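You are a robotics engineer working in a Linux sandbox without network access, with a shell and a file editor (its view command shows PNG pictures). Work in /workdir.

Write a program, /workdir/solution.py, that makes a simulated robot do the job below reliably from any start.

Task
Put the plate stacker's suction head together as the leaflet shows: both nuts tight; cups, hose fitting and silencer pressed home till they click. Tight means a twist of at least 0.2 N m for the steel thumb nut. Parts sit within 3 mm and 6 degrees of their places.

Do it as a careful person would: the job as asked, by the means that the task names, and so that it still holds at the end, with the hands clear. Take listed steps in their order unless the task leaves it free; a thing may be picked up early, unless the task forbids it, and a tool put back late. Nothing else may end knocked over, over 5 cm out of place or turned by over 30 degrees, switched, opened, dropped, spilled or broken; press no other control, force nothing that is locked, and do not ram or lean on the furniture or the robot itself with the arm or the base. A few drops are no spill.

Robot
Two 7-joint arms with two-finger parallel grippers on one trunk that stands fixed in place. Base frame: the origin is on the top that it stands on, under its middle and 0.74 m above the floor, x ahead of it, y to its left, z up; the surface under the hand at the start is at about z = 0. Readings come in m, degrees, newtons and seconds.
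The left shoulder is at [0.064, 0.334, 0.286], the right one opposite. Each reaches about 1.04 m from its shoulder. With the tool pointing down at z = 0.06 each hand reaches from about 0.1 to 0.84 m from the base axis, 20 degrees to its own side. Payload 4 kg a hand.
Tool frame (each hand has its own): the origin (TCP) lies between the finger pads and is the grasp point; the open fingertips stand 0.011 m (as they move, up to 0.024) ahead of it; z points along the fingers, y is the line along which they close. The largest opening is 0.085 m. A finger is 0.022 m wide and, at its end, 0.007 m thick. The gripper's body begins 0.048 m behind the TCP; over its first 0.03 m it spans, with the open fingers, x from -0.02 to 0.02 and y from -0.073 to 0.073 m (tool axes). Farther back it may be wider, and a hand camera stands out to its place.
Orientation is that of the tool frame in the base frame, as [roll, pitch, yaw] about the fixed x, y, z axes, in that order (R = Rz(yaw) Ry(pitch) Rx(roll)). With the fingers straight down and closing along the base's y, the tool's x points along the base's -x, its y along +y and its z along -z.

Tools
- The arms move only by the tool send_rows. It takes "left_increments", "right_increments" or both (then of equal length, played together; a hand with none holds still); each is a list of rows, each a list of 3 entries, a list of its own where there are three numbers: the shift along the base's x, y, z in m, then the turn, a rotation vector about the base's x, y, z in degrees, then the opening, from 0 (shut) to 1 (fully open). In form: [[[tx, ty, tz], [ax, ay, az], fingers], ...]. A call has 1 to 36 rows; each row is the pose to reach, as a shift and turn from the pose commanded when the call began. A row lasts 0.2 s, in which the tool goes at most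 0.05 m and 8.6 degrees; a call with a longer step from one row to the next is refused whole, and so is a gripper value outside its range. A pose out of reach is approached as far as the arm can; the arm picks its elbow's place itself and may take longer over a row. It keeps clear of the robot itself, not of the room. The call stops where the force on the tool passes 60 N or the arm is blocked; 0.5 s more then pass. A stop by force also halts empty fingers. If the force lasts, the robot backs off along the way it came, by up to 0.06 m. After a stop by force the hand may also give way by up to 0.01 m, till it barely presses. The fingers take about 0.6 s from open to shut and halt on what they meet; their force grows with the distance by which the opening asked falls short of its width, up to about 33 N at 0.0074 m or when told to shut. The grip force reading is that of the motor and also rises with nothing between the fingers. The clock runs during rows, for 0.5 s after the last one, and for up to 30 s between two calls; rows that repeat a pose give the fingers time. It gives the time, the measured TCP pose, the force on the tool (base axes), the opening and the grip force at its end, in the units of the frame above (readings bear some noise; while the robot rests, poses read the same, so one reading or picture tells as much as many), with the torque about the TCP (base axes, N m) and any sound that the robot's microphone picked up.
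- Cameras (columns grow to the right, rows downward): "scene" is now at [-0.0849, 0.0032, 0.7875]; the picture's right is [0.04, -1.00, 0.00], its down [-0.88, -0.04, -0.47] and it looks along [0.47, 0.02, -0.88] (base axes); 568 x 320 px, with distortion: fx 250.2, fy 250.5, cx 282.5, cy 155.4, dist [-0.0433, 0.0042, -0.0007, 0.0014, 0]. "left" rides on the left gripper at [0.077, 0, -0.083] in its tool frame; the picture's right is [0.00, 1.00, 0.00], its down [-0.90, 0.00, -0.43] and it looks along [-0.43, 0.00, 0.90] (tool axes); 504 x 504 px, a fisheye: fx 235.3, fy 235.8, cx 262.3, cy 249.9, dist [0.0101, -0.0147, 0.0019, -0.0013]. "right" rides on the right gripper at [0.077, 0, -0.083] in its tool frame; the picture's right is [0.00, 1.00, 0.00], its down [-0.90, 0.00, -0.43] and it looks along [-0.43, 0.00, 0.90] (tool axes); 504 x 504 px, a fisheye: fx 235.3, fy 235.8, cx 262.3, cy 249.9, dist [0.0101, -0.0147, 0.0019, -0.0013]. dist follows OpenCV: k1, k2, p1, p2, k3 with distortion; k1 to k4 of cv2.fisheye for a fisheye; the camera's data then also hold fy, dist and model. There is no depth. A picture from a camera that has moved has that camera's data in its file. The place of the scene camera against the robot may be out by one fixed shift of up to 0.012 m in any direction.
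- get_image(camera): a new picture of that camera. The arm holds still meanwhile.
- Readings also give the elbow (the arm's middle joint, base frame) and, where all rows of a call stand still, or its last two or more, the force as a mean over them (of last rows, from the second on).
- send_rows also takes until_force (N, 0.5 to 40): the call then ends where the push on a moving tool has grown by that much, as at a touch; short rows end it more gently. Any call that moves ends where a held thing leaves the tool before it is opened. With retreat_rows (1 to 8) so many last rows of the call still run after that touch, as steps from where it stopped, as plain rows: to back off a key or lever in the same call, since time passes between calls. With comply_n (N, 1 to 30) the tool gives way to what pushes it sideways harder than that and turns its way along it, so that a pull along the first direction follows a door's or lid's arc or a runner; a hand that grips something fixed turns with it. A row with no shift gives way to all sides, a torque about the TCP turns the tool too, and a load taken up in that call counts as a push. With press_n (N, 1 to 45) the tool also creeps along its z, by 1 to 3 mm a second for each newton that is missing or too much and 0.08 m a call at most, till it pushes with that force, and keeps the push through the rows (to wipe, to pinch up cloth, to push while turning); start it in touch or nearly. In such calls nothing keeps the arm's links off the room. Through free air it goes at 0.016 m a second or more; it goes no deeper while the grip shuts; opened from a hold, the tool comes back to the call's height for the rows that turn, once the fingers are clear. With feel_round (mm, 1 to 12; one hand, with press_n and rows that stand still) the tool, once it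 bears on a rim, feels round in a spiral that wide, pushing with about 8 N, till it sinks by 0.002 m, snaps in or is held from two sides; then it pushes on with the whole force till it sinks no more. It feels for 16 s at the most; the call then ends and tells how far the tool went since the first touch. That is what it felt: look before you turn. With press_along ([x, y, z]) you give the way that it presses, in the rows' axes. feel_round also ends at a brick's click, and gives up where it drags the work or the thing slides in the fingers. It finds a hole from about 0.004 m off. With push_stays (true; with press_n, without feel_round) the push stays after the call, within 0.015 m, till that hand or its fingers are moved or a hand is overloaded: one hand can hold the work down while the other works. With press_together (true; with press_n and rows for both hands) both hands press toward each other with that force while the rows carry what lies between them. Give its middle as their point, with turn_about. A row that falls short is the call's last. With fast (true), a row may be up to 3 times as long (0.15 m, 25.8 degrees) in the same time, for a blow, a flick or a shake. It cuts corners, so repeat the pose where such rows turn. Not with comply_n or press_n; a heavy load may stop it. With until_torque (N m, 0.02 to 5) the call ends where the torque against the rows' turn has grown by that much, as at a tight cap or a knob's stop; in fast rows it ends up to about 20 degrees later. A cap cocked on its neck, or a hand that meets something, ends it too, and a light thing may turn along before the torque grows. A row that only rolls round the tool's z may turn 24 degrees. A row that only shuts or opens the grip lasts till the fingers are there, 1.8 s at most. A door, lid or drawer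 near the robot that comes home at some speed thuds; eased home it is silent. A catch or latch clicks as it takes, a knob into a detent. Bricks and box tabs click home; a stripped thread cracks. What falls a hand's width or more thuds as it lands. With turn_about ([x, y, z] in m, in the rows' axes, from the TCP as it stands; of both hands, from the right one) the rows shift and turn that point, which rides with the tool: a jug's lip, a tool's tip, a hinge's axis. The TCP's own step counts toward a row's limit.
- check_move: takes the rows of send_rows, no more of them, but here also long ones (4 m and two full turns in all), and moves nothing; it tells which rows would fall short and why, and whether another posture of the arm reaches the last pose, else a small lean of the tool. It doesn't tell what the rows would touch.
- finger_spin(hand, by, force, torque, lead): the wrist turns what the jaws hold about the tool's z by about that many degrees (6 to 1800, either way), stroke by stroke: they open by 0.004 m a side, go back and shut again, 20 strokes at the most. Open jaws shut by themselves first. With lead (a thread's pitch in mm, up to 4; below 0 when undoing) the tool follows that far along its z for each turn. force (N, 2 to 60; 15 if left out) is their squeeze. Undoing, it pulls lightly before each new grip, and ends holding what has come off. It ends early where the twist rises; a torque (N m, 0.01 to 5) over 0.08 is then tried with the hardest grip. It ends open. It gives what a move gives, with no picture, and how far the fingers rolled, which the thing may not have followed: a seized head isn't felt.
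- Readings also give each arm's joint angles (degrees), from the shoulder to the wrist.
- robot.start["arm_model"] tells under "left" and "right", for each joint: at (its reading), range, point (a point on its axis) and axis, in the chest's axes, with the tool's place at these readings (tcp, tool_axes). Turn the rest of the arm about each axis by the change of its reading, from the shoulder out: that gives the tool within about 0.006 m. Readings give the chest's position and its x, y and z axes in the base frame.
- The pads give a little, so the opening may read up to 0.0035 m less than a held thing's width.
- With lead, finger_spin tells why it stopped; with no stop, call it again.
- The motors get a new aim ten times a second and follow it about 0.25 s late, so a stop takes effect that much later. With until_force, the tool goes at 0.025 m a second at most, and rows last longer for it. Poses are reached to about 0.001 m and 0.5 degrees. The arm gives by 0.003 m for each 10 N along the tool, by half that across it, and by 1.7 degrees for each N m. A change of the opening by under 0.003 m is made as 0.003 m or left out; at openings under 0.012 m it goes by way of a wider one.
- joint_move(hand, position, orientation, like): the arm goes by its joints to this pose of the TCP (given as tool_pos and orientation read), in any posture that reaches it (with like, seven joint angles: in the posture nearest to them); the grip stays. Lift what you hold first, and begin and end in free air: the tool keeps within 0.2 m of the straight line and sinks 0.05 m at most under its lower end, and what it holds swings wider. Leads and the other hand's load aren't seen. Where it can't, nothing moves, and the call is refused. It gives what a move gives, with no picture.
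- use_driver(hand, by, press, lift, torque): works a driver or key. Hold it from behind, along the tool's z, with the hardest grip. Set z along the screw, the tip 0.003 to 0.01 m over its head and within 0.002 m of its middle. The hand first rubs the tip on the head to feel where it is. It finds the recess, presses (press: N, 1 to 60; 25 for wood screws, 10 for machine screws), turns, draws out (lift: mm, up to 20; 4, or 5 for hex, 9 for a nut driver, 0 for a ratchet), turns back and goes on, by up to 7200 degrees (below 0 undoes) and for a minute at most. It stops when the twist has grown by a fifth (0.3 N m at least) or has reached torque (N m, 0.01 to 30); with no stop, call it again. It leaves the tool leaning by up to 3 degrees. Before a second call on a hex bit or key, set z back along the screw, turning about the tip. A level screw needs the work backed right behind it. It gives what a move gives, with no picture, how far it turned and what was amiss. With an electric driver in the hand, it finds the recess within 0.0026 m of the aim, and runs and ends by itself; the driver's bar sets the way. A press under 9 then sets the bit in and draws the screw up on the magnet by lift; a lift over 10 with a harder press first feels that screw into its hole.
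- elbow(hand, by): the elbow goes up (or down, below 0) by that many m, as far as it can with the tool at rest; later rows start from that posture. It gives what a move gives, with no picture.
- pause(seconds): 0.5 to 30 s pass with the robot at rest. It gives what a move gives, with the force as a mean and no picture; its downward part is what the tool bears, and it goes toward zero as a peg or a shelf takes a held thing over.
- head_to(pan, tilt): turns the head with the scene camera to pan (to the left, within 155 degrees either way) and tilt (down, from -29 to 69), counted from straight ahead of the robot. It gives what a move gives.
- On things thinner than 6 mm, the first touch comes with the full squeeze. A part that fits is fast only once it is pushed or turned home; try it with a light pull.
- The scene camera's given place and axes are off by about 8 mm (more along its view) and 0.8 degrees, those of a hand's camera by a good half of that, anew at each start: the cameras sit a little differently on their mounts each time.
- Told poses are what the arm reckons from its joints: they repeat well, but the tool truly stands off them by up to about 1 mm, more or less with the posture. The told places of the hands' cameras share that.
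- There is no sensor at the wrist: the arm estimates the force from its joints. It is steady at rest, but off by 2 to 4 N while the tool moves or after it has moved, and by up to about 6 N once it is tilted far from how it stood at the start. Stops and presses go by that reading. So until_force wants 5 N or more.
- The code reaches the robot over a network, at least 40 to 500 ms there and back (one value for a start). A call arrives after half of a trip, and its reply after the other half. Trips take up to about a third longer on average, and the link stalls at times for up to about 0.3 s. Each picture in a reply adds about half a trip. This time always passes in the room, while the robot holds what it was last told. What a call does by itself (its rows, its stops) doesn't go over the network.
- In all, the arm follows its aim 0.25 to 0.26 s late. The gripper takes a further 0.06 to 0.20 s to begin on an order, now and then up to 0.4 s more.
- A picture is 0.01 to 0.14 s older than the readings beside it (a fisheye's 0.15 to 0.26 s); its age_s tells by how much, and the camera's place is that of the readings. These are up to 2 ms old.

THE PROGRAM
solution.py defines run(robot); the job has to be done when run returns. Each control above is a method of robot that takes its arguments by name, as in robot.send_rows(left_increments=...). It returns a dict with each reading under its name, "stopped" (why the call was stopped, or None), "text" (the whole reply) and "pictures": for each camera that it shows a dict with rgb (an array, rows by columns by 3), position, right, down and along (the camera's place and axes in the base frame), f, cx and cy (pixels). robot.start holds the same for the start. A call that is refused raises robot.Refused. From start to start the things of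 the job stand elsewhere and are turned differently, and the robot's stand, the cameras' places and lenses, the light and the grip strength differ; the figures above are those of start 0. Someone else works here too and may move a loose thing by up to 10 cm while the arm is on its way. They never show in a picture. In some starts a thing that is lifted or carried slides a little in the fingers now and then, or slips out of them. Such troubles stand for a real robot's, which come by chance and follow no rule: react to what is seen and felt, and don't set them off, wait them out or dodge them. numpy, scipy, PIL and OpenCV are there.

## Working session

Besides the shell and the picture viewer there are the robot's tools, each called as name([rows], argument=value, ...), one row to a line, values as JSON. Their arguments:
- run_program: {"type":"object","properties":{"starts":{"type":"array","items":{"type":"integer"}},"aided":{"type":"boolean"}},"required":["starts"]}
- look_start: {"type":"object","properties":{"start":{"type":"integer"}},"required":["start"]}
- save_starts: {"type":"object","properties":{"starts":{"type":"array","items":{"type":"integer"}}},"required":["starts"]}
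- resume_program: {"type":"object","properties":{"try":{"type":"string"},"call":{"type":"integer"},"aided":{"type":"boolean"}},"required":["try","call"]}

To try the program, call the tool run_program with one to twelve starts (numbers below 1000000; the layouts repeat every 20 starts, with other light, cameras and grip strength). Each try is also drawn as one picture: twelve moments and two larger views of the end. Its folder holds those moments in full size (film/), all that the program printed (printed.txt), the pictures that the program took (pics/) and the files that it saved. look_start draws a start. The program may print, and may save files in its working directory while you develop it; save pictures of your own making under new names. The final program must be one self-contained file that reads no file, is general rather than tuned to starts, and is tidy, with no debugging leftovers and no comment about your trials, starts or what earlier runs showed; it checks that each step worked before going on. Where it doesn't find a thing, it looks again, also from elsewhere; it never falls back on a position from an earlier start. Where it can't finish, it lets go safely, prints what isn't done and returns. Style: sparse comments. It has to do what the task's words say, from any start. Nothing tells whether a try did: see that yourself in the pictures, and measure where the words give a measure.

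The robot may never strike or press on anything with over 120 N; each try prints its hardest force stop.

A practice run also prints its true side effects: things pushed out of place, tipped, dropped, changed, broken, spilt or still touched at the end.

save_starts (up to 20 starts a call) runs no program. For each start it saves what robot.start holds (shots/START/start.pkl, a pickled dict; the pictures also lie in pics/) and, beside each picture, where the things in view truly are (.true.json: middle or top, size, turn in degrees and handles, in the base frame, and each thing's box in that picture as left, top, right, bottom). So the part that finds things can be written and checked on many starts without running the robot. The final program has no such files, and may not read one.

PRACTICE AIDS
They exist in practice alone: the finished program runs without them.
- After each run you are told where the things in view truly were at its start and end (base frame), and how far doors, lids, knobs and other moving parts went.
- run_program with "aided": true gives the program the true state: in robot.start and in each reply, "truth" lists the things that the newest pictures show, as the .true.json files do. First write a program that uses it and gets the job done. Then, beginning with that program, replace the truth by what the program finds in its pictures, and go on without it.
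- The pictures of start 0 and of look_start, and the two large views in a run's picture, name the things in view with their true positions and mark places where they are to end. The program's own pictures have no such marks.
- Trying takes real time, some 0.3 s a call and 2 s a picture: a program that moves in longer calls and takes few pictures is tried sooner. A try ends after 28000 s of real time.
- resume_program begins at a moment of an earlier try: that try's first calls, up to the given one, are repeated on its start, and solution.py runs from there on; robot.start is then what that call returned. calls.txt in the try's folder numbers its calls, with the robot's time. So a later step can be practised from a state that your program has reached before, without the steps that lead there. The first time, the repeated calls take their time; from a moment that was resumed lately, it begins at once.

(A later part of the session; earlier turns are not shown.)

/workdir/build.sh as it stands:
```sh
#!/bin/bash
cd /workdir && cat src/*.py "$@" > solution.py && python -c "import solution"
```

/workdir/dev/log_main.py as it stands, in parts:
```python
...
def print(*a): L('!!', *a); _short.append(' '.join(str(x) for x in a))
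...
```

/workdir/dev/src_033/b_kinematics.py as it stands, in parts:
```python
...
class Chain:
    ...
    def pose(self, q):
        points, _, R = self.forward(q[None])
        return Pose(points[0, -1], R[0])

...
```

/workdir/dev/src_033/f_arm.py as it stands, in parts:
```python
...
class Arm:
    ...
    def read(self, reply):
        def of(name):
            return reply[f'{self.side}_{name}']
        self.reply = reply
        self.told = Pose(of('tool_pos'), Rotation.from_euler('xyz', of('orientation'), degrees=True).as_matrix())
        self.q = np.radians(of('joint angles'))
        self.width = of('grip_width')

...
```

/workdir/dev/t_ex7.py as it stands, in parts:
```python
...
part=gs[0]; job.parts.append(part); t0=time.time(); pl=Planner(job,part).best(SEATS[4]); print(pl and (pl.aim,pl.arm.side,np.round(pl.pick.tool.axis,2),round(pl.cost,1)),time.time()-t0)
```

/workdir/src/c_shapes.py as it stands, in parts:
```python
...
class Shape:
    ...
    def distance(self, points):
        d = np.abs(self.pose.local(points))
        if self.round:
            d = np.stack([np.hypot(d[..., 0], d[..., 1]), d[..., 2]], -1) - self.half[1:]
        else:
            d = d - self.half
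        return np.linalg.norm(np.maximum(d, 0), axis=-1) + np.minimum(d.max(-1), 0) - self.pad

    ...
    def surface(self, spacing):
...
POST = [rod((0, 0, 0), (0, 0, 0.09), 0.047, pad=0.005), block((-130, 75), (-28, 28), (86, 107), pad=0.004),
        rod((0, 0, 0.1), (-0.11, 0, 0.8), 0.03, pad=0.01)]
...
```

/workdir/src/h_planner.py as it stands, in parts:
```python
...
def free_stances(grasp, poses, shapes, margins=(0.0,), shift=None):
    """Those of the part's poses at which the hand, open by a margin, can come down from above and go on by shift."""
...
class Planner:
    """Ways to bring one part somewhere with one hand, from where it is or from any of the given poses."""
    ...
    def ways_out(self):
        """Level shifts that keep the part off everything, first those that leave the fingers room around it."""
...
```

```bash
cd /workdir && cat src/i_steps.py; cat dev/t_ex7.py; cat dev/kp.py dev/cs.py
```

```text
# ---------------------------------------------------------------- the steps of the leaflet

class Seat:
    """Where a part goes, in the station's frame.

    Its foot passes the height rim, comes to rest at stop when it is lowered, and is at home at foot.
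    """

    def __init__(self, kind, place, rim, foot, stop=None):
        self.kind, self.home = kind, Pose((*place, foot), about_z(90))
        self.pose = Pose((*place, stop or foot), about_z(90))
        self.depth = rim - self.pose.p[2]
        self.rise = self.depth + 0.03


SEATS = [
    Seat(FILTER, (0, 0), BAR_TOP, 0.028),
    *[Seat(BUSH, place, BAR_TOP, 0.029) for place in BORES],
    *[Seat(STEM, place, 0.061, 0.035) for place in BORES],
    Seat(PLATE, (0, 0), STEM_TOP, PLATE_SEAT),
    *[Seat(NUT, place, STUD_TOP, PLATE_TOP, 0.08) for place in STUDS],
    *[Seat(CUP, place, STEM_TOP, 0.091) for place in BORES],
    Seat(FITTING, AIR_IN, BAR_TOP, 0.0395),
    Seat(SILENCER, EXHAUST, BAR_TOP, 0.0395),
]
CLICKING = (CUP, FITTING, SILENCER)
PITCH = 1.25
TWIST, LEAST_TWIST = 0.45, 0.35
PLAY = 0.0035
TRIES, SEARCHES = 20, 4
PROBES = sorted(((1.4 * (a + b % 2 / 2) * MM, 1.2 * b * MM) for a in range(-4, 5) for b in range(-2, 3)),
                key=lambda probe: np.hypot(probe[0] / 2, probe[1]))[1:25]


class Job(Cell):
    """Takes the parts to their seats one by one, and sorts out what goes wrong on the way."""

    def __init__(self, robot):
        super().__init__(robot)
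        self.taken_at, self.attempt, self.doubt = None, Pose(), False

    def begin(self):
        for _ in range(3):
            try:
                return self.survey()
            except Trouble as trouble:
                print(f'survey: {trouble}')
                self.recover()
        raise Trouble('the station could not be measured')

    def fit(self, seat):
        near, searches = self.station(seat.pose.p), 0
        self.failed, self.cleared, self.doubt = [], [], False
        if seat.kind is PLATE:
            self.plate.fixed, self.shadow = False, []
        for _ in range(TRIES):
            try:
                plan = self.approach(seat, near)
                near = plan.place.part.p
                if plan.aim == 'drag':
                    self.drag(plan)
                    continue
                self.grip(plan, seat.kind)
                if plan.aim == 'seat':
                    return self.insert(plan, seat)
                self.set_down(plan.arm, plan.place)
                self.doubt = False
            except Trouble as trouble:
                print(f'{seat.kind.name}: {trouble}')
                searches += isinstance(trouble, Missing)
                if searches == SEARCHES:
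                    break
                self.failed.append(self.attempt)
                near = next((arm.pose.p for arm in self.arms if not arm.parked), near)
                self.recover()
                if self.dropped_in(seat, near):
                    return None
        raise Trouble(f'the {seat.kind.name} could not be fitted')

    def recover(self):
        """Lifts the hand clear and puts back what it still holds."""
        self.views = []
        for arm in self.arms:
            with contextlib.suppress(Trouble):
                if not arm.parked:
                    arm.rise(0.04)
                if arm.held:
                    self.set_down(arm, self.taken_at)
            with contextlib.suppress(Trouble):
                if arm.held:
                    arm.descend(arm.goal.shifted(-arm.goal.p[2] * EZ), 6)
                    self.release(arm, arm.width + 0.008 + 2 * arm.held.kind.give)

    def dropped_in(self, seat, near):
        """Looks over the place of a mishap; where the part is in its seat all the same, it is finished there."""
        part = Part(seat.kind, self.station * seat.home, True)
        view = np.linalg.norm((near - part.middle)[:2]) < 0.06 and self.look_at(part.pose.p, 0.22)
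        for z in np.arange(0, seat.pose.p[2] - seat.home.p[2] + 0.001, 0.0035) if view else ():
            if shows_at(view, Part(seat.kind, part.pose.shifted(z * EZ)), self.scenery(self.loose())):
                self.parts = [p for p in self.parts if p.fixed or np.linalg.norm((p.middle - part.middle)[:2]) > 0.012]
                try:
                    if seat.kind is NUT:
                        self.retighten(part, z)
                    self.push_home(part)
                    return True
                except Trouble as trouble:
                    print(f'{seat.kind.name}: {trouble}')
                    self.recover()
                    break
        beneath = Part(FILTER, self.station * SEATS[0].home)
        if view and seat.kind is PLATE and not shows_at(view, beneath, self.fixtures):
            self.parts += list(filter(self.is_new, perched(view, self.station, self.scenery())))
        self.scan(seat.kind, near * (1, 1, 0), 0.25)
        return False

    def choose(self, seat, near):
        """A part for the seat and a plan for it. One that does not stand as it should is examined first."""
        self.attempt = Pose()
        for part in self.candidates(seat.kind, near):
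            self.attempt = Pose(part.middle)
            plan = (part.sure or part.upright and not self.failed) and Planner(self, part).best(seat)
            if not plan and not part.racked:
                part = self.examine(part)
                plan = part and part.kind is seat.kind and Planner(self, part).best(seat)
            if plan:
                return plan, part
        raise Missing('none was found that can be taken')

    def measured(self, kind, place):
        part = min(self.loose(kind), key=lambda part: np.linalg.norm(part.middle - place), default=None)
        if not part or np.linalg.norm(part.middle - place) > 0.025:
            raise Trouble('it is not where it was seen')
        others = [other for other in self.loose() if other is not part]
        if measure(self.views, part, others, self.scenery([part])) < 0.25:
            self.parts.remove(part)
            raise Trouble('it does not show from close by')
        part.askew |= self.doubt
        return part

    def hover(self, arm, stance):
        self.attempt = stance.tool
        if not arm.held and arm.width > stance.opening + 0.003:
            arm.set_width(stance.opening)
        self.travel(arm, stance.q)
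        if not arm.held and arm.width < stance.opening - 0.001:
            arm.set_width(stance.opening)

    def approach(self, seat, near):
        """Goes over a part, measures it from close by and plans anew."""
        plan, part = self.choose(seat, near)
        for _ in range(3):
            arm = plan.arm
            self.hover(arm, plan.pick)
            self.observe(self.look(arm))
            part = self.measured(seat.kind, part.middle)
            plan = Planner(self, part).best(seat)
            if not plan:
                self.parts.remove(part)
                raise Trouble('there is no way to take it')
            if plan.arm is arm and np.abs(plan.pick.q - arm.q).max() < 0.6:
                break
        self.hover(plan.arm, plan.pick)
        self.parts.remove(part)
        return plan

    def drag(self, plan):
        arm, start, end = plan.arm, plan.pick.tool, plan.place.tool
        arm.line(start.shifted(0.03 * EZ), 0.012)
        if abs(arm.descend(start.shifted(-0.007 * EZ)) - 0.005) > 0.004:
            raise Trouble('the fingertips did not meet its top')
        end = Pose(np.r_[end.p[:2], arm.pose.p[2] - 0.0015], end.R)
        arm.line(end.shifted((start.p - end.p) * (1, 1, 0)))
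        arm.line(end, 0.004, until_force=25)
        arm.rise(HOVER)
        self.views = []
        self.failed.append(start)

    def close_on(self, arm, stance, grasp, kind):
        if arm.descend(stance.tool, 10) > 0.002:
            raise Trouble('the fingers met something on the way down')
        arm.line(stance.tool, hold=1)
        arm.set_width(0)
        if not -0.003 < grasp.width - arm.width < min(grasp.width / 4, 0.007) + 0.002 + kind.give:
            arm.set_width(stance.opening)
            raise Trouble('the fingers did not close on it')

    def grip(self, plan, kind):
        arm = plan.arm
        arm.line(plan.pick.tool.shifted(0.03 * EZ), 0.012)
        self.close_on(arm, plan.pick, plan.grasp, kind)
        arm.held, self.taken_at = Part(kind, plan.grasp.tool.inv()), plan.pick
        arm.rise(HOVER)

    def release(self, arm, opening):
        arm.held = None
        arm.set_width(opening)
        arm.rise(HOVER)

    def set_down(self, arm, stance):
        part = Part(arm.held.kind, stance.tool * arm.held.pose)
        part.sure = arm.held.sure or part.kind is STEM and part.upright
        self.hover(arm, stance)
        arm.line(stance.tool.shifted(0.03 * EZ), 0.012)
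        arm.descend(stance.tool.shifted(-0.002 * EZ), 6)
        self.release(arm, stance.opening)
        self.parts.append(part)
        self.views = []

    def insert(self, plan, seat):
        arm, kind, short = plan.arm, seat.kind, plan.grasp.short
        self.hover(arm, plan.place)
        view = self.look(arm)
        view.robot += [shape.placed(arm.pose) for shape in arm.held.shapes()]
        tool = plan.place.tool.shifted(bar_offset(view, self.station, self.scenery()))
        arm.snapped = False
        left = self.lower(arm, tool, seat.depth - short)
        for force in (12, 18, 24, 30) if kind in CLICKING and not short else ():
            if not arm.snapped:
                arm.press(force)
        if kind is NUT:
            self.tighten(arm)
        self.release(arm, plan.place.opening)
        part = Part(kind, self.station * seat.home, True)
        seen = shows_at(self.look(arm), part, self.scenery())
        if seen and (arm.snapped if kind in CLICKING else left < PLAY):
            part.fixed = True
            self.parts.append(part)
        else:
            self.push_home(part, arm.snapped)

    def lower(self, arm, tool, depth):
        """Lowers the held part, trying a little aside where it bears early. Returns what is left of the way."""
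        kind, across = arm.held.kind, unit(tool.R[:, 1] * (1, 1, 0))
        beyond = 0.0055 if kind is NUT else 0.002
        spot = centre = tool.shifted(-beyond * EZ)
        arm.line(tool.shifted((depth + 0.012) * EZ), 0.01, hold=1)
        left, lowest, probes = arm.descend(spot) - beyond, depth, PROBES
        while left > PLAY and not arm.snapped and (kind is PLATE or depth - left < 0.008):
            if left < lowest - 0.004:
                centre, lowest, probes = spot, left, PROBES
            arm.rise(0.003 if probes else depth)
            if not probes:
                self.doubt = True
                raise Trouble('it did not go in')
            (a, b), *probes = probes
            spot = centre.shifted(a * np.cross(across, EZ) + b * across)
            arm.line(Pose(np.r_[spot.p[:2], arm.goal.p[2]], tool.R), hold=1)
            left = arm.descend(spot, step=0.0015) - beyond
        if left < -PLAY:
            arm.rise(depth + 0.01)
            arm.held = Part(kind, arm.held.pose * Pose(kind.length * EZ, DOWN), True)
            raise Trouble('it is upside down and finds no thread')
        return 0.0 if arm.snapped else left

    def tighten(self, arm):
        """Spins the nut down till the twist has risen twice running; a grip that skids is asked for a little less."""
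        place, rises, twist = arm.pose.p - 0.001 * EZ, 0, TWIST
        arm.held = None
        for _ in range(12):
            reply = arm.call('finger_spin', None, hand=arm.side, by=720, lead=PITCH, torque=twist)
            rises, rolled_by = rises + 1 if 'twist' in str(reply['stopped']) else 0, abs(reply['fingers rolled'])
            arm.set_width(NUT.width + 0.012)
            if rises == 2:
                return
            if not rises and rolled_by < 700:
                twist = max(twist - 0.05, LEAST_TWIST)
            place[2] = max(PLATE_TOP + 0.0055 + fingertip(NUT.width), place[2] - rolled_by / 360 * PITCH * MM)
            arm.line(Pose(place, turn(np.cross(arm.pose.axis, -EZ)) @ arm.pose.R), 0.004)
        raise Trouble('it does not get tight')

    def retighten(self, part, height):
        """Tries a nut on its stud with a light pull and tightens it; one that comes up is listed as loose."""
        grasp = Grasp(tool_at(attitude(), 0.006, NUT.width, 0, 0), NUT.width)
        arm, stance = self.over(part, grasp, 0.006)
        self.close_on(arm, stance, grasp, NUT)
        holds = arm.line(stance.tool.shifted(0.007 * EZ), 0.001, until_force=10)['stopped']
        arm.descend(stance.tool)
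        if not holds:
            self.release(arm, stance.opening)
            part.pose, self.doubt = part.pose.shifted(height * EZ), True
            self.parts.append(part)
            raise Trouble('it is not on the thread')
        self.tighten(arm)
        arm.rise(HOVER)

    def over(self, part, grasp, margin):
        """Brings a hand close over a part in its seat."""
        arm, stance = best_hand(self, free_stances(grasp, rolled(part.kind, part.pose), self.scenery(), (margin,)))
        if not stance:
            raise Trouble('its top is out of reach')
        self.hover(arm, stance)
        arm.line(stance.tool.shifted(0.03 * EZ), 0.012)
        return arm, stance

    def push_home(self, part, clicked=False):
        """Presses on the top of a part in its seat with the shut fingers, and feels whether it is at its height."""
        arm, stance = self.over(part, Grasp(tool_at(attitude(), part.kind.length, 0.0, 0, 0), 0.0), 0.0)
        arm.snapped = clicked or part.kind not in CLICKING
        height = arm.descend(stance.tool.shifted(-0.006 * EZ)) - 0.006
        for force in (14, 22, 30, 38):
            if -PLAY < height and (not arm.snapped or height > 0.002 and force < 20):
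                arm.press(force)
                height = arm.pose.p[2] - stance.tool.p[2]
        arm.rise(HOVER + max(0.0, -height))
        if height < -PLAY:
            raise Trouble('it is not in its seat')
        self.parts.append(part)
        if height > 0.0025 or not arm.snapped and height > 0.0008:
            part.pose = part.pose.shifted(height * EZ)
            raise Trouble('it does not go home')
        part.fixed = True


def run(robot):
    job, left = Job(robot), list(SEATS)
    try:
        job.begin()
        while left:
            job.fit(left[0])
            left.pop(0)
    except Exception as trouble:
        print(f'Stopped: {trouble}.')
        job.recover()
    for arm in job.arms:
        with contextlib.suppress(Trouble):
            job.park(arm)
    print('Not done: ' + ', '.join(seat.kind.name for seat in left) + '.' if left else 'The suction head is assembled.')
import sys,time; sys.path.insert(0,'/workdir/dev')
from cs import *
run='033_start828'; ks=keep(run); job=job_of(run,ks[33])
t=min((x for x in ks[33]['truth'] if x['name']=='guide bush'),key=lambda x:np.linalg.norm(np.array(x['centre'])-(0.052,0.036,0))); print(t)
job.parts=[p for p in job.parts if np.linalg.norm(p.middle-t['centre'])>0.02]
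views=[appraise(view_of(ks[n]),job.scenery(job.loose()),keen=True) for n in (31,32,33)]
fx,others=job.scenery(job.loose()),job.loose()
taken={v:covered(v,others) for v in views}
gs=rests_along(views[0],unit(np.array(t['centre'])-views[0].cam.p),[BUSH],fx,taken)
shapes=fx+[s for o in others for s in o.shapes()]
for part in gs:
    settle(views,part,taken); share=refine(views,part,shapes); pts=part.surface(.004)
    gaps=np.min([s.distance(pts)+s.pad for s in shapes if s.skin!=PAPER],0).min()
    col=[support([v],BUSH,part.pose,np.zeros((1,3)),taken)[0] for v in views]; area=[len(paint(v,BUSH,part.pose)[0]) for v in views]
    print(np.round(part.middle*1e3),np.round(part.pose.axis,2),round(share,2),round(gaps*1e3,1),np.round(col),area,[len(part_edges(v,BUSH,part.pose,shapes)[0]) for v in views])
part=gs[0]; job.parts.append(part); t0=time.time(); pl=Planner(job,part).best(SEATS[4]); print(pl and (pl.aim,pl.arm.side,np.round(pl.pick.tool.axis,2),round(pl.cost,1)),time.time()-t0)
import sys; sys.path.insert(0,'/workdir/dev')
from fake import *
K={k.name:k for k in (FILTER,BUSH,STEM,NUT,CUP,FITTING,SILENCER,PLATE)}
def keep(run): return {k['pic']:k for k in pickle.load(open(f'/workdir/runs/{run}/keep.pkl','rb'))}
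def view_of(k):
    w=View(k['picture'],Pose(*k['cam']),Pose(*k['tool']),k['width'],[Shape(Pose(p,R),h,round=r) for p,R,h,r in k['robot']]); w.raw=k['picture']['rgb']; w.truth=k['truth']; return w
def leaflet_of(run,c):
    import os
    f=f'/tmp/cases/leaflet_{run}.p'
    if not os.path.exists(f):
        ks=keep(run); lf=find_leaflet([appraise(view_of(ks[n]),c.fixtures) for n in [n for n in sorted(ks) if n>=10 and not ks[n]['held']][:30]],c.station); pickle.dump((lf.p,lf.R),open(f,'wb'))
    return leaflet_shapes(Pose(*pickle.load(open(f,'rb'))))
def job_of(run,k):
    c=Job(Fake(int(run.split('start')[1])%20)); c.set_station(Pose(*k['station'])); c.leaflet=[Shape(Pose(p,R),h,PAPER,pad=0.006) for p,R,h in k['leaflet']] if 'leaflet' in k else leaflet_of(run,c)
    if (k.get('seat') or 0)<9: c.shadow=[PLATE_SHADOW.placed(c.station)]
    for n,p,R,f in k['parts']:
        c.parts.append(Part(K[n],Pose(p,R))); c.parts[-1].fixed=f
    for a in c.arms:
        a.q=np.radians([85*np.sign(a.chain.foot[1])*a.chain.signs[0],0,0,100,0,80,0]); a.told=a.aim=a.chain.pose(a.q); a.parked=True
    return c
def overlay(w,parts,scale=1,colour=(0,255,0),im=None,shapes=()):
    im=cv2.resize(np.ascontiguousarray(w.raw),None,fx=scale,fy=scale,interpolation=cv2.INTER_CUBIC) if im is None else im
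    for p in parts:
        pts,_=part_edges(w,p.kind,p.pose,shapes)
        for u in w.project(p.pose(pts)): cv2.circle(im,tuple(int(a) for a in (u+.5)*scale),1,colour,-1)
    return im
def cut(im,w,point,scale,half):
    u=np.clip(((w.project(point)+.5)*scale).astype(int),0,len(im)-1); im=np.pad(im,((half,half),(half,half),(0,0))); return im[u[1]:u[1]+2*half,u[0]:u[0]+2*half][::-1,::-1]
def save(ims,cols):
    from PIL import Image
    ims=list(ims); ims+=[ims[0]*0]*(-len(ims)%cols)
    Image.fromarray(np.vstack([np.hstack(ims[i:i+cols]) for i in range(0,len(ims),cols)])).save('/tmp/m.png')
import sys,glob; sys.path.insert(0,'/workdir/dev')
from kp import *
def cases(test=lambda g: True, pat='*'):
    for f in sorted(glob.glob(f'/tmp/cases/{pat}.pkl')):
        g=pickle.load(open(f,'rb')); g['id']=f[11:-4]
        if test(g): yield g
def setup(g):
    k=g['ks'][0]; job=job_of(g['run'],k); job.parts=[p for p in job.parts if p.fixed and np.linalg.norm(p.middle-g['c'])>0.008 or not p.fixed and np.linalg.norm(p.middle-g['c'])>0.03]
    return job,[view_of(k) for k in g['ks']]
```

```bash
cd /workdir && ./build.sh && cat > dev/t_ex8.py <<'EOF'
exec(open('/workdir/dev/t_ex7.py').read())
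P=Planner(job,part)
print('pose',part.middle,part.pose.axis)
pts=part.surface(0.004)
for s in POST: print('post gap',s.distance(pts).min()+s.pad)
print('ways',len(P.ways_out()),[np.round(w*1e3) for w in P.ways_out()[:5]])
for gs in P.holds:
    n=[len(free_stances(g,P.starts,P.shapes,(0.002,))) for g in gs]
    if any(n): print(np.round(gs[0].tool.axis,2),n)
sh=[s for s in P.shapes if s is not POST[1]]
print('without overhang')
for gs in P.holds:
    n=[len(free_stances(g,P.starts,sh,(0.002,))) for g in gs]
    if any(n): print(np.round(gs[0].tool.axis,2),n)
EOF
python dev/t_ex8.py 2>&1 | tail -40
```

```text
{'name': 'guide bush', 'centre': [0.052, 0.036, 0.009], 'size': [0.022, 0.022, 0.032], 'yaw': -83.0, 'tilt': 83, 'foot_top_z': [-0.007, 0.026]}
[52. 36.  9.] [-0.97 -0.18  0.13] 0.68 -3.0 [1533.  935. 1001.] [874, 954, 952] [79, 139, 142]
[51. 36. 10.] [0.99 0.03 0.13] 0.38 -2.1 [1309.  638.  593.] [923, 929, 953] [117, 112, 120]
[52. 36.  9.] [-0.97 -0.18  0.13] 0.67 -3.0 [1544.  894.  966.] [874, 952, 955] [80, 138, 142]
[51. 35. 10.] [ 0.99 -0.05  0.13] 0.4 -2.4 [1393.  569.  470.] [919, 934, 948] [101, 113, 121]
[58. 35. 16.] [-0.  0.  1.] 0.28 -0.2 [1050.  767.  270.] [700, 1013, 999] [51, 116, 116]
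[54. 34. 16.] [ 0.  0. -1.] 0.26 -0.3 [935. 743. 617.] [548, 977, 950] [128, 142, 143]
None 27.44486927986145
pose [0.05199181 0.0356424  0.00941381] [-0.97457778 -0.18236158  0.13016298]
post gap -0.0030073204348865313
post gap 0.0637706415930461
post gap 0.08331485210895627
ways 20 [array([65.,  0.,  0.]), array([63., 17.,  0.]), array([56., 32.,  0.]), array([46., 46.,  0.]), array([33., 56.,  0.])]
without overhang
[ 1.  0. -0.] [0, 0, 0, 0, 0, 0, 0, 0, 0, 1]
[0.97 0.   0.26] [0, 0, 0, 0, 0, 0, 1, 0, 1]
[0.97 0.   0.26] [0, 0, 0, 0, 1, 0, 1, 0, 1, 1]
[-0.87  0.    0.5 ] [0, 0, 0, 0, 0, 0, 0, 0, 0, 1]
[-0.87  0.    0.5 ] [0, 1, 1]
```

```bash
cd /workdir && ./build.sh && awk 'length>120' solution.py | wc -l && (python -m pyflakes solution.py 2>&1 || true) && rm -rf dev/src_034 && cp -r src dev/src_034 && cp solution.py dev/solution_034.py && grep -n "truth\|open(\|pickle\|aided" solution.py
```

```text
0
python3.13: No module named pyflakes
```

run_program(starts=[912,913,914,915,916,917,918,919,920,921,922,923])

```text
start 912: the program ran to its end; ended at 1435 s after 508 calls; force stops 0; side effects: none; picture: runs/034_start912/film.png
truly, at the start (base frame, m): guide bush middle [0.167, 0.268, 0.016], turned -122.0 degrees; plunger stem middle [0.294, 0.303, 0.039], turned -90.0 degrees; guide bush middle [0.159, 0.165, 0.016], turned -128.0 degrees; plunger stem middle [0.294, 0.261, 0.039], turned -90.0 degrees; guide bush middle [0.448, 0.4, 0.016], turned 133.0 degrees; plunger stem middle [0.294, 0.219, 0.039], turned -90.0 degrees; guide bush middle [0.402, -0.002, 0.016], turned -92.0 degrees; plunger stem middle [0.294, 0.177, 0.039], turned -90.0 degrees; dust filter middle [0.195, -0.093, 0.019], turned -38.0 degrees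; keeper plate middle [0.39, 0.22, 0.015], turned -90.0 degrees; suction cup middle [0.248, -0.257, 0.031], turned -90.0 degrees; suction cup middle [0.248, -0.299, 0.031], turned -90.0 degrees; suction cup middle [0.248, -0.341, 0.031], turned -90.0 degrees; suction cup middle [0.248, -0.383, 0.031], turned -90.0 degrees; steel thumb nut middle [0.383, -0.137, 0.008], turned 171.0 degrees; steel thumb nut middle [0.457, -0.222, 0.008], turned -39.0 degrees
truly, at the end (base frame, m): keeper plate middle [0.29, -0.04, 0.069], turned -90.0 degrees; suction cup middle [0.307, -0.004, 0.102], turned -117.0 degrees; suction cup middle [0.308, -0.076, 0.102], turned -105.0 degrees; suction cup middle [0.274, -0.004, 0.102], turned -45.0 degrees; suction cup middle [0.274, -0.076, 0.102], turned -165.0 degrees; steel thumb nut middle [0.29, 0.038, 0.08], turned -168.0 degrees; steel thumb nut middle [0.29, -0.118, 0.08], turned -50.0 degrees; hose fitting middle [0.29, 0.079, 0.058], turned 143.0 degrees; silencer middle [0.29, -0.159, 0.062], turned -60.0 degrees
The suction head is assembled.

start 913: the program ran to its end; ended at 1561 s after 501 calls; force stops 0; side effects: none; picture: runs/034_start913/film.png
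truly, at the start (base frame, m): guide bush middle [0.486, 0.179, 0.016], turned -75.0 degrees; plunger stem middle [0.294, 0.303, 0.039], turned -90.0 degrees; guide bush middle [0.411, -0.094, 0.016], turned -79.0 degrees; plunger stem middle [0.294, 0.261, 0.039], turned -90.0 degrees; guide bush middle [0.321, 0.376, 0.016], turned 103.0 degrees; plunger stem middle [0.294, 0.219, 0.039], turned -90.0 degrees; guide bush middle [0.133, 0.258, 0.016], turned -148.0 degrees; plunger stem middle [0.294, 0.177, 0.039], turned -90.0 degrees; dust filter middle [0.333, -0.5, 0.019], turned 23.0 degrees; keeper plate middle [0.39, 0.22, 0.015], turned -90.0 degrees; suction cup middle [0.248, -0.257, 0.031], turned -90.0 degrees; suction cup middle [0.248, -0.299, 0.031], turned -90.0 degrees; suction cup middle [0.248, -0.341, 0.031], turned -90.0 degrees; suction cup middle [0.248, -0.383, 0.031], turned -90.0 degrees; steel thumb nut middle [0.195, -0.167, 0.008], turned -33.0 degrees; steel thumb nut middle [0.384, -0.221, 0.008], turned -112.0 degrees
truly, at the end (base frame, m): plunger stem middle [0.273, -0.077, 0.068], turned -120.0 degrees; plunger stem middle [0.273, -0.005, 0.068], turned -105.0 degrees; plunger stem middle [0.307, -0.077, 0.068], turned -165.0 degrees; plunger stem middle [0.308, -0.004, 0.068], turned -135.0 degrees; keeper plate middle [0.29, -0.04, 0.069], turned -90.0 degrees; suction cup middle [0.308, -0.004, 0.102], turned -30.0 degrees; suction cup middle [0.307, -0.077, 0.102], turned -45.0 degrees; suction cup middle [0.273, -0.005, 0.102], turned -135.0 degrees; suction cup middle [0.273, -0.077, 0.102], turned -90.0 degrees; steel thumb nut middle [0.29, 0.038, 0.08], turned -69.0 degrees; steel thumb nut middle [0.29, -0.118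, 0.08], turned -173.0 degrees; hose fitting middle [0.29, 0.079, 0.058], turned 52.0 degrees; silencer middle [0.29, -0.159, 0.062], turned -120.0 degrees
The suction head is assembled.

start 914: the program ran to its end; ended at 1615 s after 526 calls; force stops 0; side effects: none; picture: runs/034_start914/film.png
truly, at the start (base frame, m): guide bush middle [0.124, -0.096, 0.016], turned 55.0 degrees; plunger stem middle [0.294, 0.203, 0.039], turned -90.0 degrees; guide bush middle [0.185, -0.085, 0.016], turned 101.0 degrees; plunger stem middle [0.294, 0.161, 0.039], turned -90.0 degrees; guide bush middle [0.208, 0.319, 0.016], turned 106.0 degrees; plunger stem middle [0.294, 0.119, 0.039], turned -90.0 degrees; guide bush middle [0.447, 0.224, 0.016], turned -96.0 degrees; plunger stem middle [0.294, 0.077, 0.039], turned -90.0 degrees; dust filter middle [0.204, -0.416, 0.019], turned 51.0 degrees; keeper plate middle [0.39, 0.12, 0.015], turned -90.0 degrees; suction cup middle [0.248, -0.357, 0.031], turned -90.0 degrees; suction cup middle [0.248, -0.399, 0.031], turned -90.0 degrees; suction cup middle [0.248, -0.441, 0.031], turned -90.0 degrees; suction cup middle [0.248, -0.483, 0.031], turned -90.0 degrees; steel thumb nut middle [0.06, -0.469, 0.008], turned -89.0 degrees; steel thumb nut middle [0.417, -0.265, 0.008], turned 173.0 degrees
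truly, at the end (base frame, m): plunger stem middle [0.273, -0.176, 0.068], turned -75.0 degrees; guide bush middle [0.273, -0.176, 0.045], turned 98.0 degrees; plunger stem middle [0.307, -0.177, 0.068], turned -90.0 degrees; guide bush middle [0.273, -0.104, 0.045], turned -36.0 degrees; dust filter middle [0.29, -0.14, 0.047], turned 111.0 degrees; keeper plate middle [0.29, -0.14, 0.069], turned -91.0 degrees; suction cup middle [0.307, -0.104, 0.102], turned -60.0 degrees; suction cup middle [0.307, -0.177, 0.102], turned -150.0 degrees; suction cup middle [0.273, -0.104, 0.102], turned -180.0 degrees; suction cup middle [0.273, -0.176, 0.102], turned -75.0 degrees; steel thumb nut middle [0.29, -0.218, 0.08], turned 35.0 degrees; steel thumb nut middle [0.29, -0.062, 0.08], turned 157.0 degrees; hose fitting middle [0.29, -0.021, 0.058], turned 66.0 degrees; silencer middle [0.29, -0.259, 0.062], turned -26.0 degrees
thumb nut: the fingers did not close on it
The suction head is assembled.

start 915: the program ran to its end; ended at 1580 s after 556 calls; force stops 0; side effects: none; picture: runs/034_start915/film.png
truly, at the start (base frame, m): guide bush middle [0.296, 0.362, 0.016], turned -100.0 degrees; plunger stem middle [0.244, 0.253, 0.039], turned -90.0 degrees; guide bush middle [0.436, 0.161, 0.016], turned 174.0 degrees; plunger stem middle [0.244, 0.211, 0.039], turned -90.0 degrees; guide bush middle [0.319, -0.019, 0.016], turned -127.0 degrees; plunger stem middle [0.244, 0.169, 0.039], turned -90.0 degrees; guide bush middle [0.357, -0.147, 0.016], turned -21.0 degrees; plunger stem middle [0.244, 0.127, 0.039], turned -90.0 degrees; dust filter middle [0.377, -0.236, 0.019], turned -179.0 degrees; keeper plate middle [0.34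, 0.17, 0.015], turned -90.0 degrees; suction cup middle [0.198, -0.307, 0.031], turned -90.0 degrees; suction cup middle [0.198, -0.349, 0.031], turned -90.0 degrees; suction cup middle [0.198, -0.391, 0.031], turned -90.0 degrees; suction cup middle [0.198, -0.433, 0.031], turned -90.0 degrees; steel thumb nut middle [0.078, -0.249, 0.008], turned 123.0 degrees; steel thumb nut middle [0.388, -0.393, 0.008], turned 174.0 degrees
truly, at the end (base frame, m): plunger stem middle [0.223, -0.127, 0.068], turned -45.0 degrees; plunger stem middle [0.223, -0.055, 0.068], turned -60.0 degrees; guide bush middle [0.257, -0.054, 0.045], turned -127.0 degrees; plunger stem middle [0.257, -0.126, 0.068], turned -75.0 degrees; guide bush middle [0.257, -0.126, 0.045], turned -8.0 degrees; plunger stem middle [0.257, -0.055, 0.068], turned -75.0 degrees; keeper plate middle [0.239, -0.09, 0.069], turned -90.0 degrees; suction cup middle [0.257, -0.055, 0.102], turned -30.0 degrees; suction cup middle [0.257, -0.126, 0.102], turned -30.0 degrees; suction cup middle [0.223, -0.055, 0.102], turned -90.0 degrees; suction cup middle [0.223, -0.127, 0.102], turned 165.0 degrees; steel thumb nut middle [0.24, -0.012, 0.08], turned -17.0 degrees; steel thumb nut middle [0.24, -0.168, 0.08], turned -107.0 degrees; hose fitting middle [0.24, 0.029, 0.058], turned 68.0 degrees; silencer middle [0.24, -0.209, 0.062], turned -150.0 degrees
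The suction head is assembled.

start 916: the program ran to its end; ended at 1372 s after 519 calls; force stops 0; side effects: none; picture: runs/034_start916/film.png
truly, at the start (base frame, m): guide bush middle [0.344, 0.343, 0.016], turned 1.0 degrees; plunger stem middle [0.294, 0.303, 0.039], turned -90.0 degrees; guide bush middle [0.098, 0.243, 0.016], turned 53.0 degrees; plunger stem middle [0.294, 0.261, 0.039], turned -90.0 degrees; guide bush middle [0.332, 0.21, 0.016], turned -4.0 degrees; plunger stem middle [0.294, 0.219, 0.039], turned -90.0 degrees; guide bush middle [0.123, -0.093, 0.016], turned -31.0 degrees; plunger stem middle [0.294, 0.177, 0.039], turned -90.0 degrees; dust filter middle [0.327, -0.336, 0.019], turned -74.0 degrees; keeper plate middle [0.39, 0.22, 0.015], turned -90.0 degrees; suction cup middle [0.248, -0.257, 0.031], turned -90.0 degrees; suction cup middle [0.248, -0.299, 0.031], turned -90.0 degrees; suction cup middle [0.248, -0.341, 0.031], turned -90.0 degrees; suction cup middle [0.248, -0.383, 0.031], turned -90.0 degrees; steel thumb nut middle [0.458, -0.21, 0.008], turned 164.0 degrees; steel thumb nut middle [0.198, -0.248, 0.008], turned -40.0 degrees
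truly, at the end (base frame, m): keeper plate middle [0.29, -0.039, 0.069], turned 90.0 degrees; suction cup middle [0.308, -0.004, 0.102], turned -105.0 degrees; suction cup middle [0.307, -0.076, 0.102], turned -105.0 degrees; suction cup middle [0.273, -0.004, 0.102], turned 0.0 degrees; suction cup middle [0.273, -0.076, 0.102], turned 150.0 degrees; steel thumb nut middle [0.29, -0.118, 0.08], turned 91.0 degrees; steel thumb nut middle [0.29, 0.038, 0.08], turned -8.0 degrees; hose fitting middle [0.29, 0.079, 0.058], turned 67.0 degrees; silencer middle [0.29, -0.159, 0.062], turned -61.0 degrees
guide bush: it slipped out of the fingers
keeper plate: it slipped out of the fingers
The suction head is assembled.

start 917: the program ran to its end; ended at 1243 s after 487 calls; force stops 0; side effects: none; picture: runs/034_start917/film.png
truly, at the start (base frame, m): guide bush middle [0.176, 0.196, 0.016], turned -30.0 degrees; plunger stem middle [0.244, 0.453, 0.039], turned -90.0 degrees; guide bush middle [0.291, 0.082, 0.024], turned 105.0 degrees; plunger stem middle [0.244, 0.411, 0.039], turned -90.0 degrees; guide bush middle [0.131, -0.015, 0.016], turned 37.0 degrees; plunger stem middle [0.244, 0.369, 0.039], turned -90.0 degrees; guide bush middle [0.394, 0.106, 0.016], turned 131.0 degrees; plunger stem middle [0.244, 0.327, 0.039], turned -90.0 degrees; dust filter middle [0.33, 0.133, 0.019], turned -23.0 degrees; keeper plate middle [0.34, 0.37, 0.015], turned -90.0 degrees; suction cup middle [0.198, -0.107, 0.031], turned -90.0 degrees; suction cup middle [0.198, -0.149, 0.031], turned -90.0 degrees; suction cup middle [0.198, -0.191, 0.031], turned -90.0 degrees; suction cup middle [0.198, -0.233, 0.031], turned -90.0 degrees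; steel thumb nut middle [0.42, 0.048, 0.008], turned -81.0 degrees; steel thumb nut middle [0.393, -0.292, 0.008], turned 105.0 degrees
truly, at the end (base frame, m): guide bush middle [0.257, 0.074, 0.045], turned -68.0 degrees; plunger stem middle [0.223, 0.074, 0.068], turned -165.0 degrees; guide bush middle [0.257, 0.146, 0.045], turned 137.0 degrees; plunger stem middle [0.257, 0.074, 0.068], turned -60.0 degrees; plunger stem middle [0.258, 0.146, 0.068], turned -60.0 degrees; keeper plate middle [0.24, 0.11, 0.069], turned -90.0 degrees; suction cup middle [0.258, 0.146, 0.102], turned -45.0 degrees; suction cup middle [0.257, 0.074, 0.102], turned -45.0 degrees; suction cup middle [0.223, 0.146, 0.102], turned -135.0 degrees; suction cup middle [0.223, 0.074, 0.102], turned -71.0 degrees; steel thumb nut middle [0.24, 0.188, 0.08], turned -121.0 degrees; steel thumb nut middle [0.24, 0.032, 0.08], turned 167.0 degrees; hose fitting middle [0.24, 0.229, 0.058], turned -23.0 degrees; silencer middle [0.24, -0.009, 0.062], turned -60.0 degrees
The suction head is assembled.

start 918: the program ran to its end; ended at 1641 s after 557 calls; force stops 0; side effects: none; picture: runs/034_start918/film.png
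truly, at the start (base frame, m): guide bush middle [0.057, 0.579, 0.016], turned 154.0 degrees; plunger stem middle [0.244, 0.553, 0.039], turned -90.0 degrees; guide bush middle [0.515, 0.428, 0.016], turned -5.0 degrees; plunger stem middle [0.244, 0.511, 0.039], turned -90.0 degrees; guide bush middle [0.119, 0.219, 0.016], turned -118.0 degrees; plunger stem middle [0.244, 0.469, 0.039], turned -90.0 degrees; guide bush middle [0.114, 0.162, 0.016], turned -18.0 degrees; plunger stem middle [0.244, 0.427, 0.039], turned -90.0 degrees; dust filter middle [0.077, 0.048, 0.019], turned 0.0 degrees; keeper plate middle [0.34, 0.47, 0.015], turned -90.0 degrees; suction cup middle [0.198, -0.007, 0.031], turned -90.0 degrees; suction cup middle [0.198, -0.049, 0.031], turned -90.0 degrees; suction cup middle [0.198, -0.091, 0.031], turned -90.0 degrees; suction cup middle [0.222, -0.135, 0.031], turned -83.0 degrees; steel thumb nut middle [0.117, -0.166, 0.008], turned 21.0 degrees; steel thumb nut middle [0.305, -0.113, 0.008], turned -171.0 degrees
truly, at the end (base frame, m): plunger stem middle [0.223, 0.174, 0.068], turned -180.0 degrees; guide bush middle [0.257, 0.174, 0.045], turned -158.0 degrees; plunger stem middle [0.257, 0.173, 0.068], turned -135.0 degrees; guide bush middle [0.257, 0.246, 0.045], turned -78.0 degrees; plunger stem middle [0.257, 0.246, 0.068], turned -120.0 degrees; keeper plate middle [0.239, 0.21, 0.069], turned -90.0 degrees; suction cup middle [0.257, 0.246, 0.102], turned -75.0 degrees; suction cup middle [0.257, 0.173, 0.102], turned -75.0 degrees; suction cup middle [0.223, 0.246, 0.102], turned -45.0 degrees; suction cup middle [0.223, 0.174, 0.102], turned -24.0 degrees; steel thumb nut middle [0.24, 0.132, 0.08], turned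 86.0 degrees; steel thumb nut middle [0.24, 0.288, 0.08], turned 135.0 degrees; hose fitting middle [0.24, 0.329, 0.058], turned 66.0 degrees; silencer middle [0.24, 0.091, 0.062], turned -60.0 degrees
guide bush: the fingers did not close on it
The suction head is assembled.

start 919: the program ran to its end; ended at 1372 s after 494 calls; force stops 0; side effects: none; picture: runs/034_start919/film.png
truly, at the start (base frame, m): guide bush middle [0.306, -0.093, 0.024], turned 84.0 degrees; plunger stem middle [0.294, 0.103, 0.039], turned -90.0 degrees; guide bush middle [0.102, -0.158, 0.016], turned 100.0 degrees; plunger stem middle [0.294, 0.061, 0.039], turned -90.0 degrees; guide bush middle [0.104, 0.093, 0.016], turned -83.0 degrees; plunger stem middle [0.294, 0.019, 0.039], turned -90.0 degrees; guide bush middle [0.176, -0.089, 0.016], turned 0.0 degrees; plunger stem middle [0.294, -0.023, 0.039], turned -90.0 degrees; dust filter middle [0.194, -0.704, 0.019], turned 109.0 degrees; keeper plate middle [0.39, 0.02, 0.015], turned -90.0 degrees; suction cup middle [0.248, -0.457, 0.031], turned -90.0 degrees; suction cup middle [0.248, -0.499, 0.031], turned -90.0 degrees; suction cup middle [0.248, -0.541, 0.031], turned -90.0 degrees; suction cup middle [0.248, -0.583, 0.031], turned -90.0 degrees; steel thumb nut middle [0.189, -0.37, 0.008], turned 20.0 degrees; steel thumb nut middle [0.177, -0.61, 0.008], turned 153.0 degrees
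truly, at the end (base frame, m): plunger stem middle [0.273, -0.276, 0.068], turned -45.0 degrees; plunger stem middle [0.273, -0.203, 0.068], turned -60.0 degrees; plunger stem middle [0.307, -0.276, 0.068], turned -45.0 degrees; plunger stem middle [0.307, -0.204, 0.068], turned -60.0 degrees; keeper plate middle [0.289, -0.239, 0.069], turned -90.0 degrees; suction cup middle [0.307, -0.276, 0.102], turned -30.0 degrees; suction cup middle [0.307, -0.204, 0.102], turned -75.0 degrees; suction cup middle [0.273, -0.203, 0.102], turned -15.0 degrees; suction cup middle [0.273, -0.276, 0.102], turned -15.0 degrees; steel thumb nut middle [0.29, -0.162, 0.08], turned 69.0 degrees; steel thumb nut middle [0.29, -0.318, 0.08], turned 172.0 degrees; hose fitting middle [0.29, -0.121, 0.058], turned 67.0 degrees; silencer middle [0.29, -0.359, 0.062], turned -47.0 degrees; small positive plate middle [0.305, 0.727, 0.058], turned 90.0 degrees; red bus bar middle [0.21, 0.78, 0.008], turned -90.0 degrees; small positive plate middle [0.305, 0.764, 0.058], turned -90.0 degrees
The suction head is assembled.

start 920: the program ran to its end; ended at 1600 s after 532 calls; force stops 0; side effects: none; picture: runs/034_start920/film.png
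truly, at the start (base frame, m): guide bush middle [0.324, 0.254, 0.009], turned -140.0 degrees; plunger stem middle [0.294, 0.203, 0.039], turned -90.0 degrees; guide bush middle [0.381, -0.035, 0.016], turned 134.0 degrees; plunger stem middle [0.294, 0.161, 0.039], turned -90.0 degrees; guide bush middle [0.136, 0.034, 0.016], turned 156.0 degrees; plunger stem middle [0.294, 0.119, 0.039], turned -90.0 degrees; guide bush middle [0.277, 0.301, 0.016], turned -57.0 degrees; plunger stem middle [0.294, 0.077, 0.039], turned -90.0 degrees; dust filter middle [0.406, -0.159, 0.019], turned 51.0 degrees; keeper plate middle [0.39, 0.12, 0.015], turned -90.0 degrees; suction cup middle [0.248, -0.357, 0.031], turned -90.0 degrees; suction cup middle [0.248, -0.399, 0.031], turned -90.0 degrees; suction cup middle [0.248, -0.441, 0.031], turned -90.0 degrees; suction cup middle [0.248, -0.483, 0.031], turned -90.0 degrees; steel thumb nut middle [0.116, -0.448, 0.008], turned -152.0 degrees; steel thumb nut middle [0.402, -0.34, 0.008], turned -108.0 degrees
truly, at the end (base frame, m): plunger stem middle [0.273, -0.175, 0.068], turned -180.0 degrees; plunger stem middle [0.273, -0.104, 0.068], turned -150.0 degrees; guide bush middle [0.307, -0.176, 0.045], turned 98.0 degrees; plunger stem middle [0.307, -0.177, 0.068], turned -149.0 degrees; keeper plate middle [0.289, -0.14, 0.069], turned -90.0 degrees; suction cup middle [0.307, -0.104, 0.102], turned -90.0 degrees; suction cup middle [0.307, -0.177, 0.102], turned -150.0 degrees; suction cup middle [0.273, -0.104, 0.102], turned -180.0 degrees; suction cup middle [0.273, -0.175, 0.102], turned 30.0 degrees; steel thumb nut middle [0.29, -0.218, 0.08], turned -119.0 degrees; steel thumb nut middle [0.29, -0.062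, 0.08], turned -42.0 degrees; hose fitting middle [0.29, -0.021, 0.058], turned 173.0 degrees; silencer middle [0.29, -0.259, 0.062], turned -40.0 degrees
The suction head is assembled.

start 921: the program ran to its end; ended at 3953 s after 1311 calls; force stops 2, the hardest at 90 N; side effects: sh filter on the floor; picture: runs/034_start921/film.png
truly, at the start (base frame, m): guide bush middle [0.112, 0.015, 0.016], turned -148.0 degrees; plunger stem middle [0.294, 0.103, 0.039], turned -90.0 degrees; guide bush middle [0.166, -0.242, 0.016], turned 144.0 degrees; plunger stem middle [0.294, 0.061, 0.039], turned -90.0 degrees; guide bush middle [0.248, 0.175, 0.016], turned -37.0 degrees; plunger stem middle [0.294, 0.019, 0.039], turned -90.0 degrees; guide bush middle [0.387, -0.179, 0.016], turned -23.0 degrees; plunger stem middle [0.294, -0.023, 0.039], turned -90.0 degrees; dust filter middle [0.471, -0.493, 0.019], turned -94.0 degrees; keeper plate middle [0.39, 0.02, 0.015], turned -90.0 degrees; suction cup middle [0.26, -0.455, 0.031], turned -96.0 degrees; suction cup middle [0.248, -0.499, 0.031], turned -90.0 degrees; suction cup middle [0.248, -0.541, 0.031], turned -90.0 degrees; suction cup middle [0.248, -0.583, 0.031], turned -90.0 degrees; steel thumb nut middle [0.484, -0.419, 0.008], turned -74.0 degrees; steel thumb nut middle [0.276, -0.666, 0.008], turned 83.0 degrees
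truly, at the end (base frame, m): guide bush middle [0.112, 0.015, 0.016], turned -148.0 degrees; plunger stem middle [0.294, 0.103, 0.039], turned -90.0 degrees; guide bush middle [0.166, -0.242, 0.016], turned 144.0 degrees; plunger stem middle [0.294, 0.061, 0.039], turned -90.0 degrees; guide bush middle [0.248, 0.175, 0.016], turned -37.0 degrees; plunger stem middle [0.294, 0.019, 0.039], turned -90.0 degrees; guide bush middle [0.35, -0.185, 0.016], turned -117.0 degrees; plunger stem middle [0.294, -0.023, 0.039], turned -90.0 degrees; keeper plate middle [0.376, -0.008, 0.015], turned -82.0 degrees; suction cup middle [0.26, -0.455, 0.031], turned -96.0 degrees; suction cup middle [0.248, -0.499, 0.031], turned -90.0 degrees; suction cup middle [0.248, -0.541, 0.031], turned -90.0 degrees; suction cup middle [0.248, -0.583, 0.031], turned -90.0 degrees; steel thumb nut middle [0.444, -0.58, 0.008], turned 124.0 degrees; steel thumb nut middle [0.276, -0.666, 0.008], turned 83.0 degrees; hose fitting middle [0.206, -0.232, 0.008], turned -30.0 degrees
dust filter: none was found that can be taken
dust filter: the fingertips did not meet its top
dust filter: none was found that can be taken
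dust filter: none was found that can be taken
dust filter: none was found that can be taken
Stopped: the dust filter could not be fitted.
Not done: dust filter, guide bush, guide bush, guide bush, guide bush, plunger stem, plunger stem, plunger stem, plunger stem, keeper plate, thumb nut, thumb nut, suction cup, suction cup, suction cup, suction cup, hose fitting, silencer.

start 922: the program ran to its end; ended at 1522 s after 540 calls; force stops 0; side effects: none; picture: runs/034_start922/film.png
truly, at the start (base frame, m): guide bush middle [0.337, 0.045, 0.024], turned -88.0 degrees; plunger stem middle [0.294, 0.403, 0.039], turned -90.0 degrees; guide bush middle [0.381, 0.147, 0.016], turned -7.0 degrees; plunger stem middle [0.294, 0.361, 0.039], turned -90.0 degrees; guide bush middle [0.072, 0.227, 0.016], turned 50.0 degrees; plunger stem middle [0.294, 0.319, 0.039], turned -90.0 degrees; guide bush middle [0.181, 0.236, 0.016], turned 77.0 degrees; plunger stem middle [0.294, 0.277, 0.039], turned -90.0 degrees; dust filter middle [0.145, -0.223, 0.019], turned 153.0 degrees; keeper plate middle [0.39, 0.32, 0.015], turned -90.0 degrees; suction cup middle [0.248, -0.157, 0.031], turned -90.0 degrees; suction cup middle [0.248, -0.199, 0.031], turned -90.0 degrees; suction cup middle [0.248, -0.241, 0.031], turned -90.0 degrees; suction cup middle [0.264, -0.284, 0.031], turned -91.0 degrees; steel thumb nut middle [0.444, -0.254, 0.008], turned -159.0 degrees; steel thumb nut middle [0.09, -0.234, 0.008], turned 47.0 degrees
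truly, at the end (base frame, m): guide bush middle [0.307, 0.024, 0.045], turned -37.0 degrees; plunger stem middle [0.308, 0.024, 0.068], turned -165.0 degrees; plunger stem middle [0.308, 0.096, 0.068], turned -135.0 degrees; keeper plate middle [0.29, 0.059, 0.069], turned -90.0 degrees; suction cup middle [0.308, 0.096, 0.102], turned -45.0 degrees; suction cup middle [0.308, 0.024, 0.102], turned -45.0 degrees; suction cup middle [0.273, 0.096, 0.102], turned 0.0 degrees; suction cup middle [0.273, 0.024, 0.102], turned -1.0 degrees; steel thumb nut middle [0.29, -0.018, 0.08], turned -124.0 degrees; steel thumb nut middle [0.29, 0.138, 0.08], turned -71.0 degrees; hose fitting middle [0.29, 0.179, 0.058], turned 66.0 degrees; silencer middle [0.29, -0.059, 0.062], turned -75.0 degrees
guide bush: the fingers did not close on it
The suction head is assembled.

start 923: the program ran to its end; ended at 1451 s after 537 calls; force stops 0; side effects: none; picture: runs/034_start923/film.png
truly, at the start (base frame, m): guide bush middle [0.153, 0.022, 0.016], turned -80.0 degrees; plunger stem middle [0.294, 0.203, 0.039], turned -90.0 degrees; guide bush middle [0.168, -0.078, 0.016], turned 171.0 degrees; plunger stem middle [0.294, 0.161, 0.039], turned -90.0 degrees; guide bush middle [0.433, -0.036, 0.016], turned 55.0 degrees; plunger stem middle [0.294, 0.119, 0.039], turned -90.0 degrees; guide bush middle [0.337, -0.016, 0.024], turned 82.0 degrees; plunger stem middle [0.294, 0.077, 0.039], turned -90.0 degrees; dust filter middle [0.167, -0.195, 0.019], turned 36.0 degrees; keeper plate middle [0.39, 0.12, 0.015], turned -90.0 degrees; suction cup middle [0.248, -0.357, 0.031], turned -90.0 degrees; suction cup middle [0.248, -0.399, 0.031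], turned -90.0 degrees; suction cup middle [0.248, -0.441, 0.031], turned -90.0 degrees; suction cup middle [0.248, -0.483, 0.031], turned -90.0 degrees; steel thumb nut middle [0.462, -0.102, 0.008], turned 102.0 degrees; steel thumb nut middle [0.361, -0.405, 0.008], turned 124.0 degrees
truly, at the end (base frame, m): plunger stem middle [0.273, -0.104, 0.068], turned -90.0 degrees; guide bush middle [0.307, -0.104, 0.045], turned -172.0 degrees; plunger stem middle [0.308, -0.104, 0.068], turned -75.0 degrees; keeper plate middle [0.29, -0.14, 0.069], turned -90.0 degrees; suction cup middle [0.308, -0.104, 0.102], turned -75.0 degrees; suction cup middle [0.307, -0.176, 0.102], turned -90.0 degrees; suction cup middle [0.273, -0.104, 0.102], turned -180.0 degrees; suction cup middle [0.273, -0.175, 0.102], turned 45.0 degrees; steel thumb nut middle [0.29, -0.062, 0.08], turned 47.0 degrees; steel thumb nut middle [0.29, -0.218, 0.08], turned 112.0 degrees; hose fitting middle [0.29, -0.021, 0.058], turned 98.0 degrees; silencer middle [0.29, -0.259, 0.062], turned -157.0 degrees
The suction head is assembled.
```

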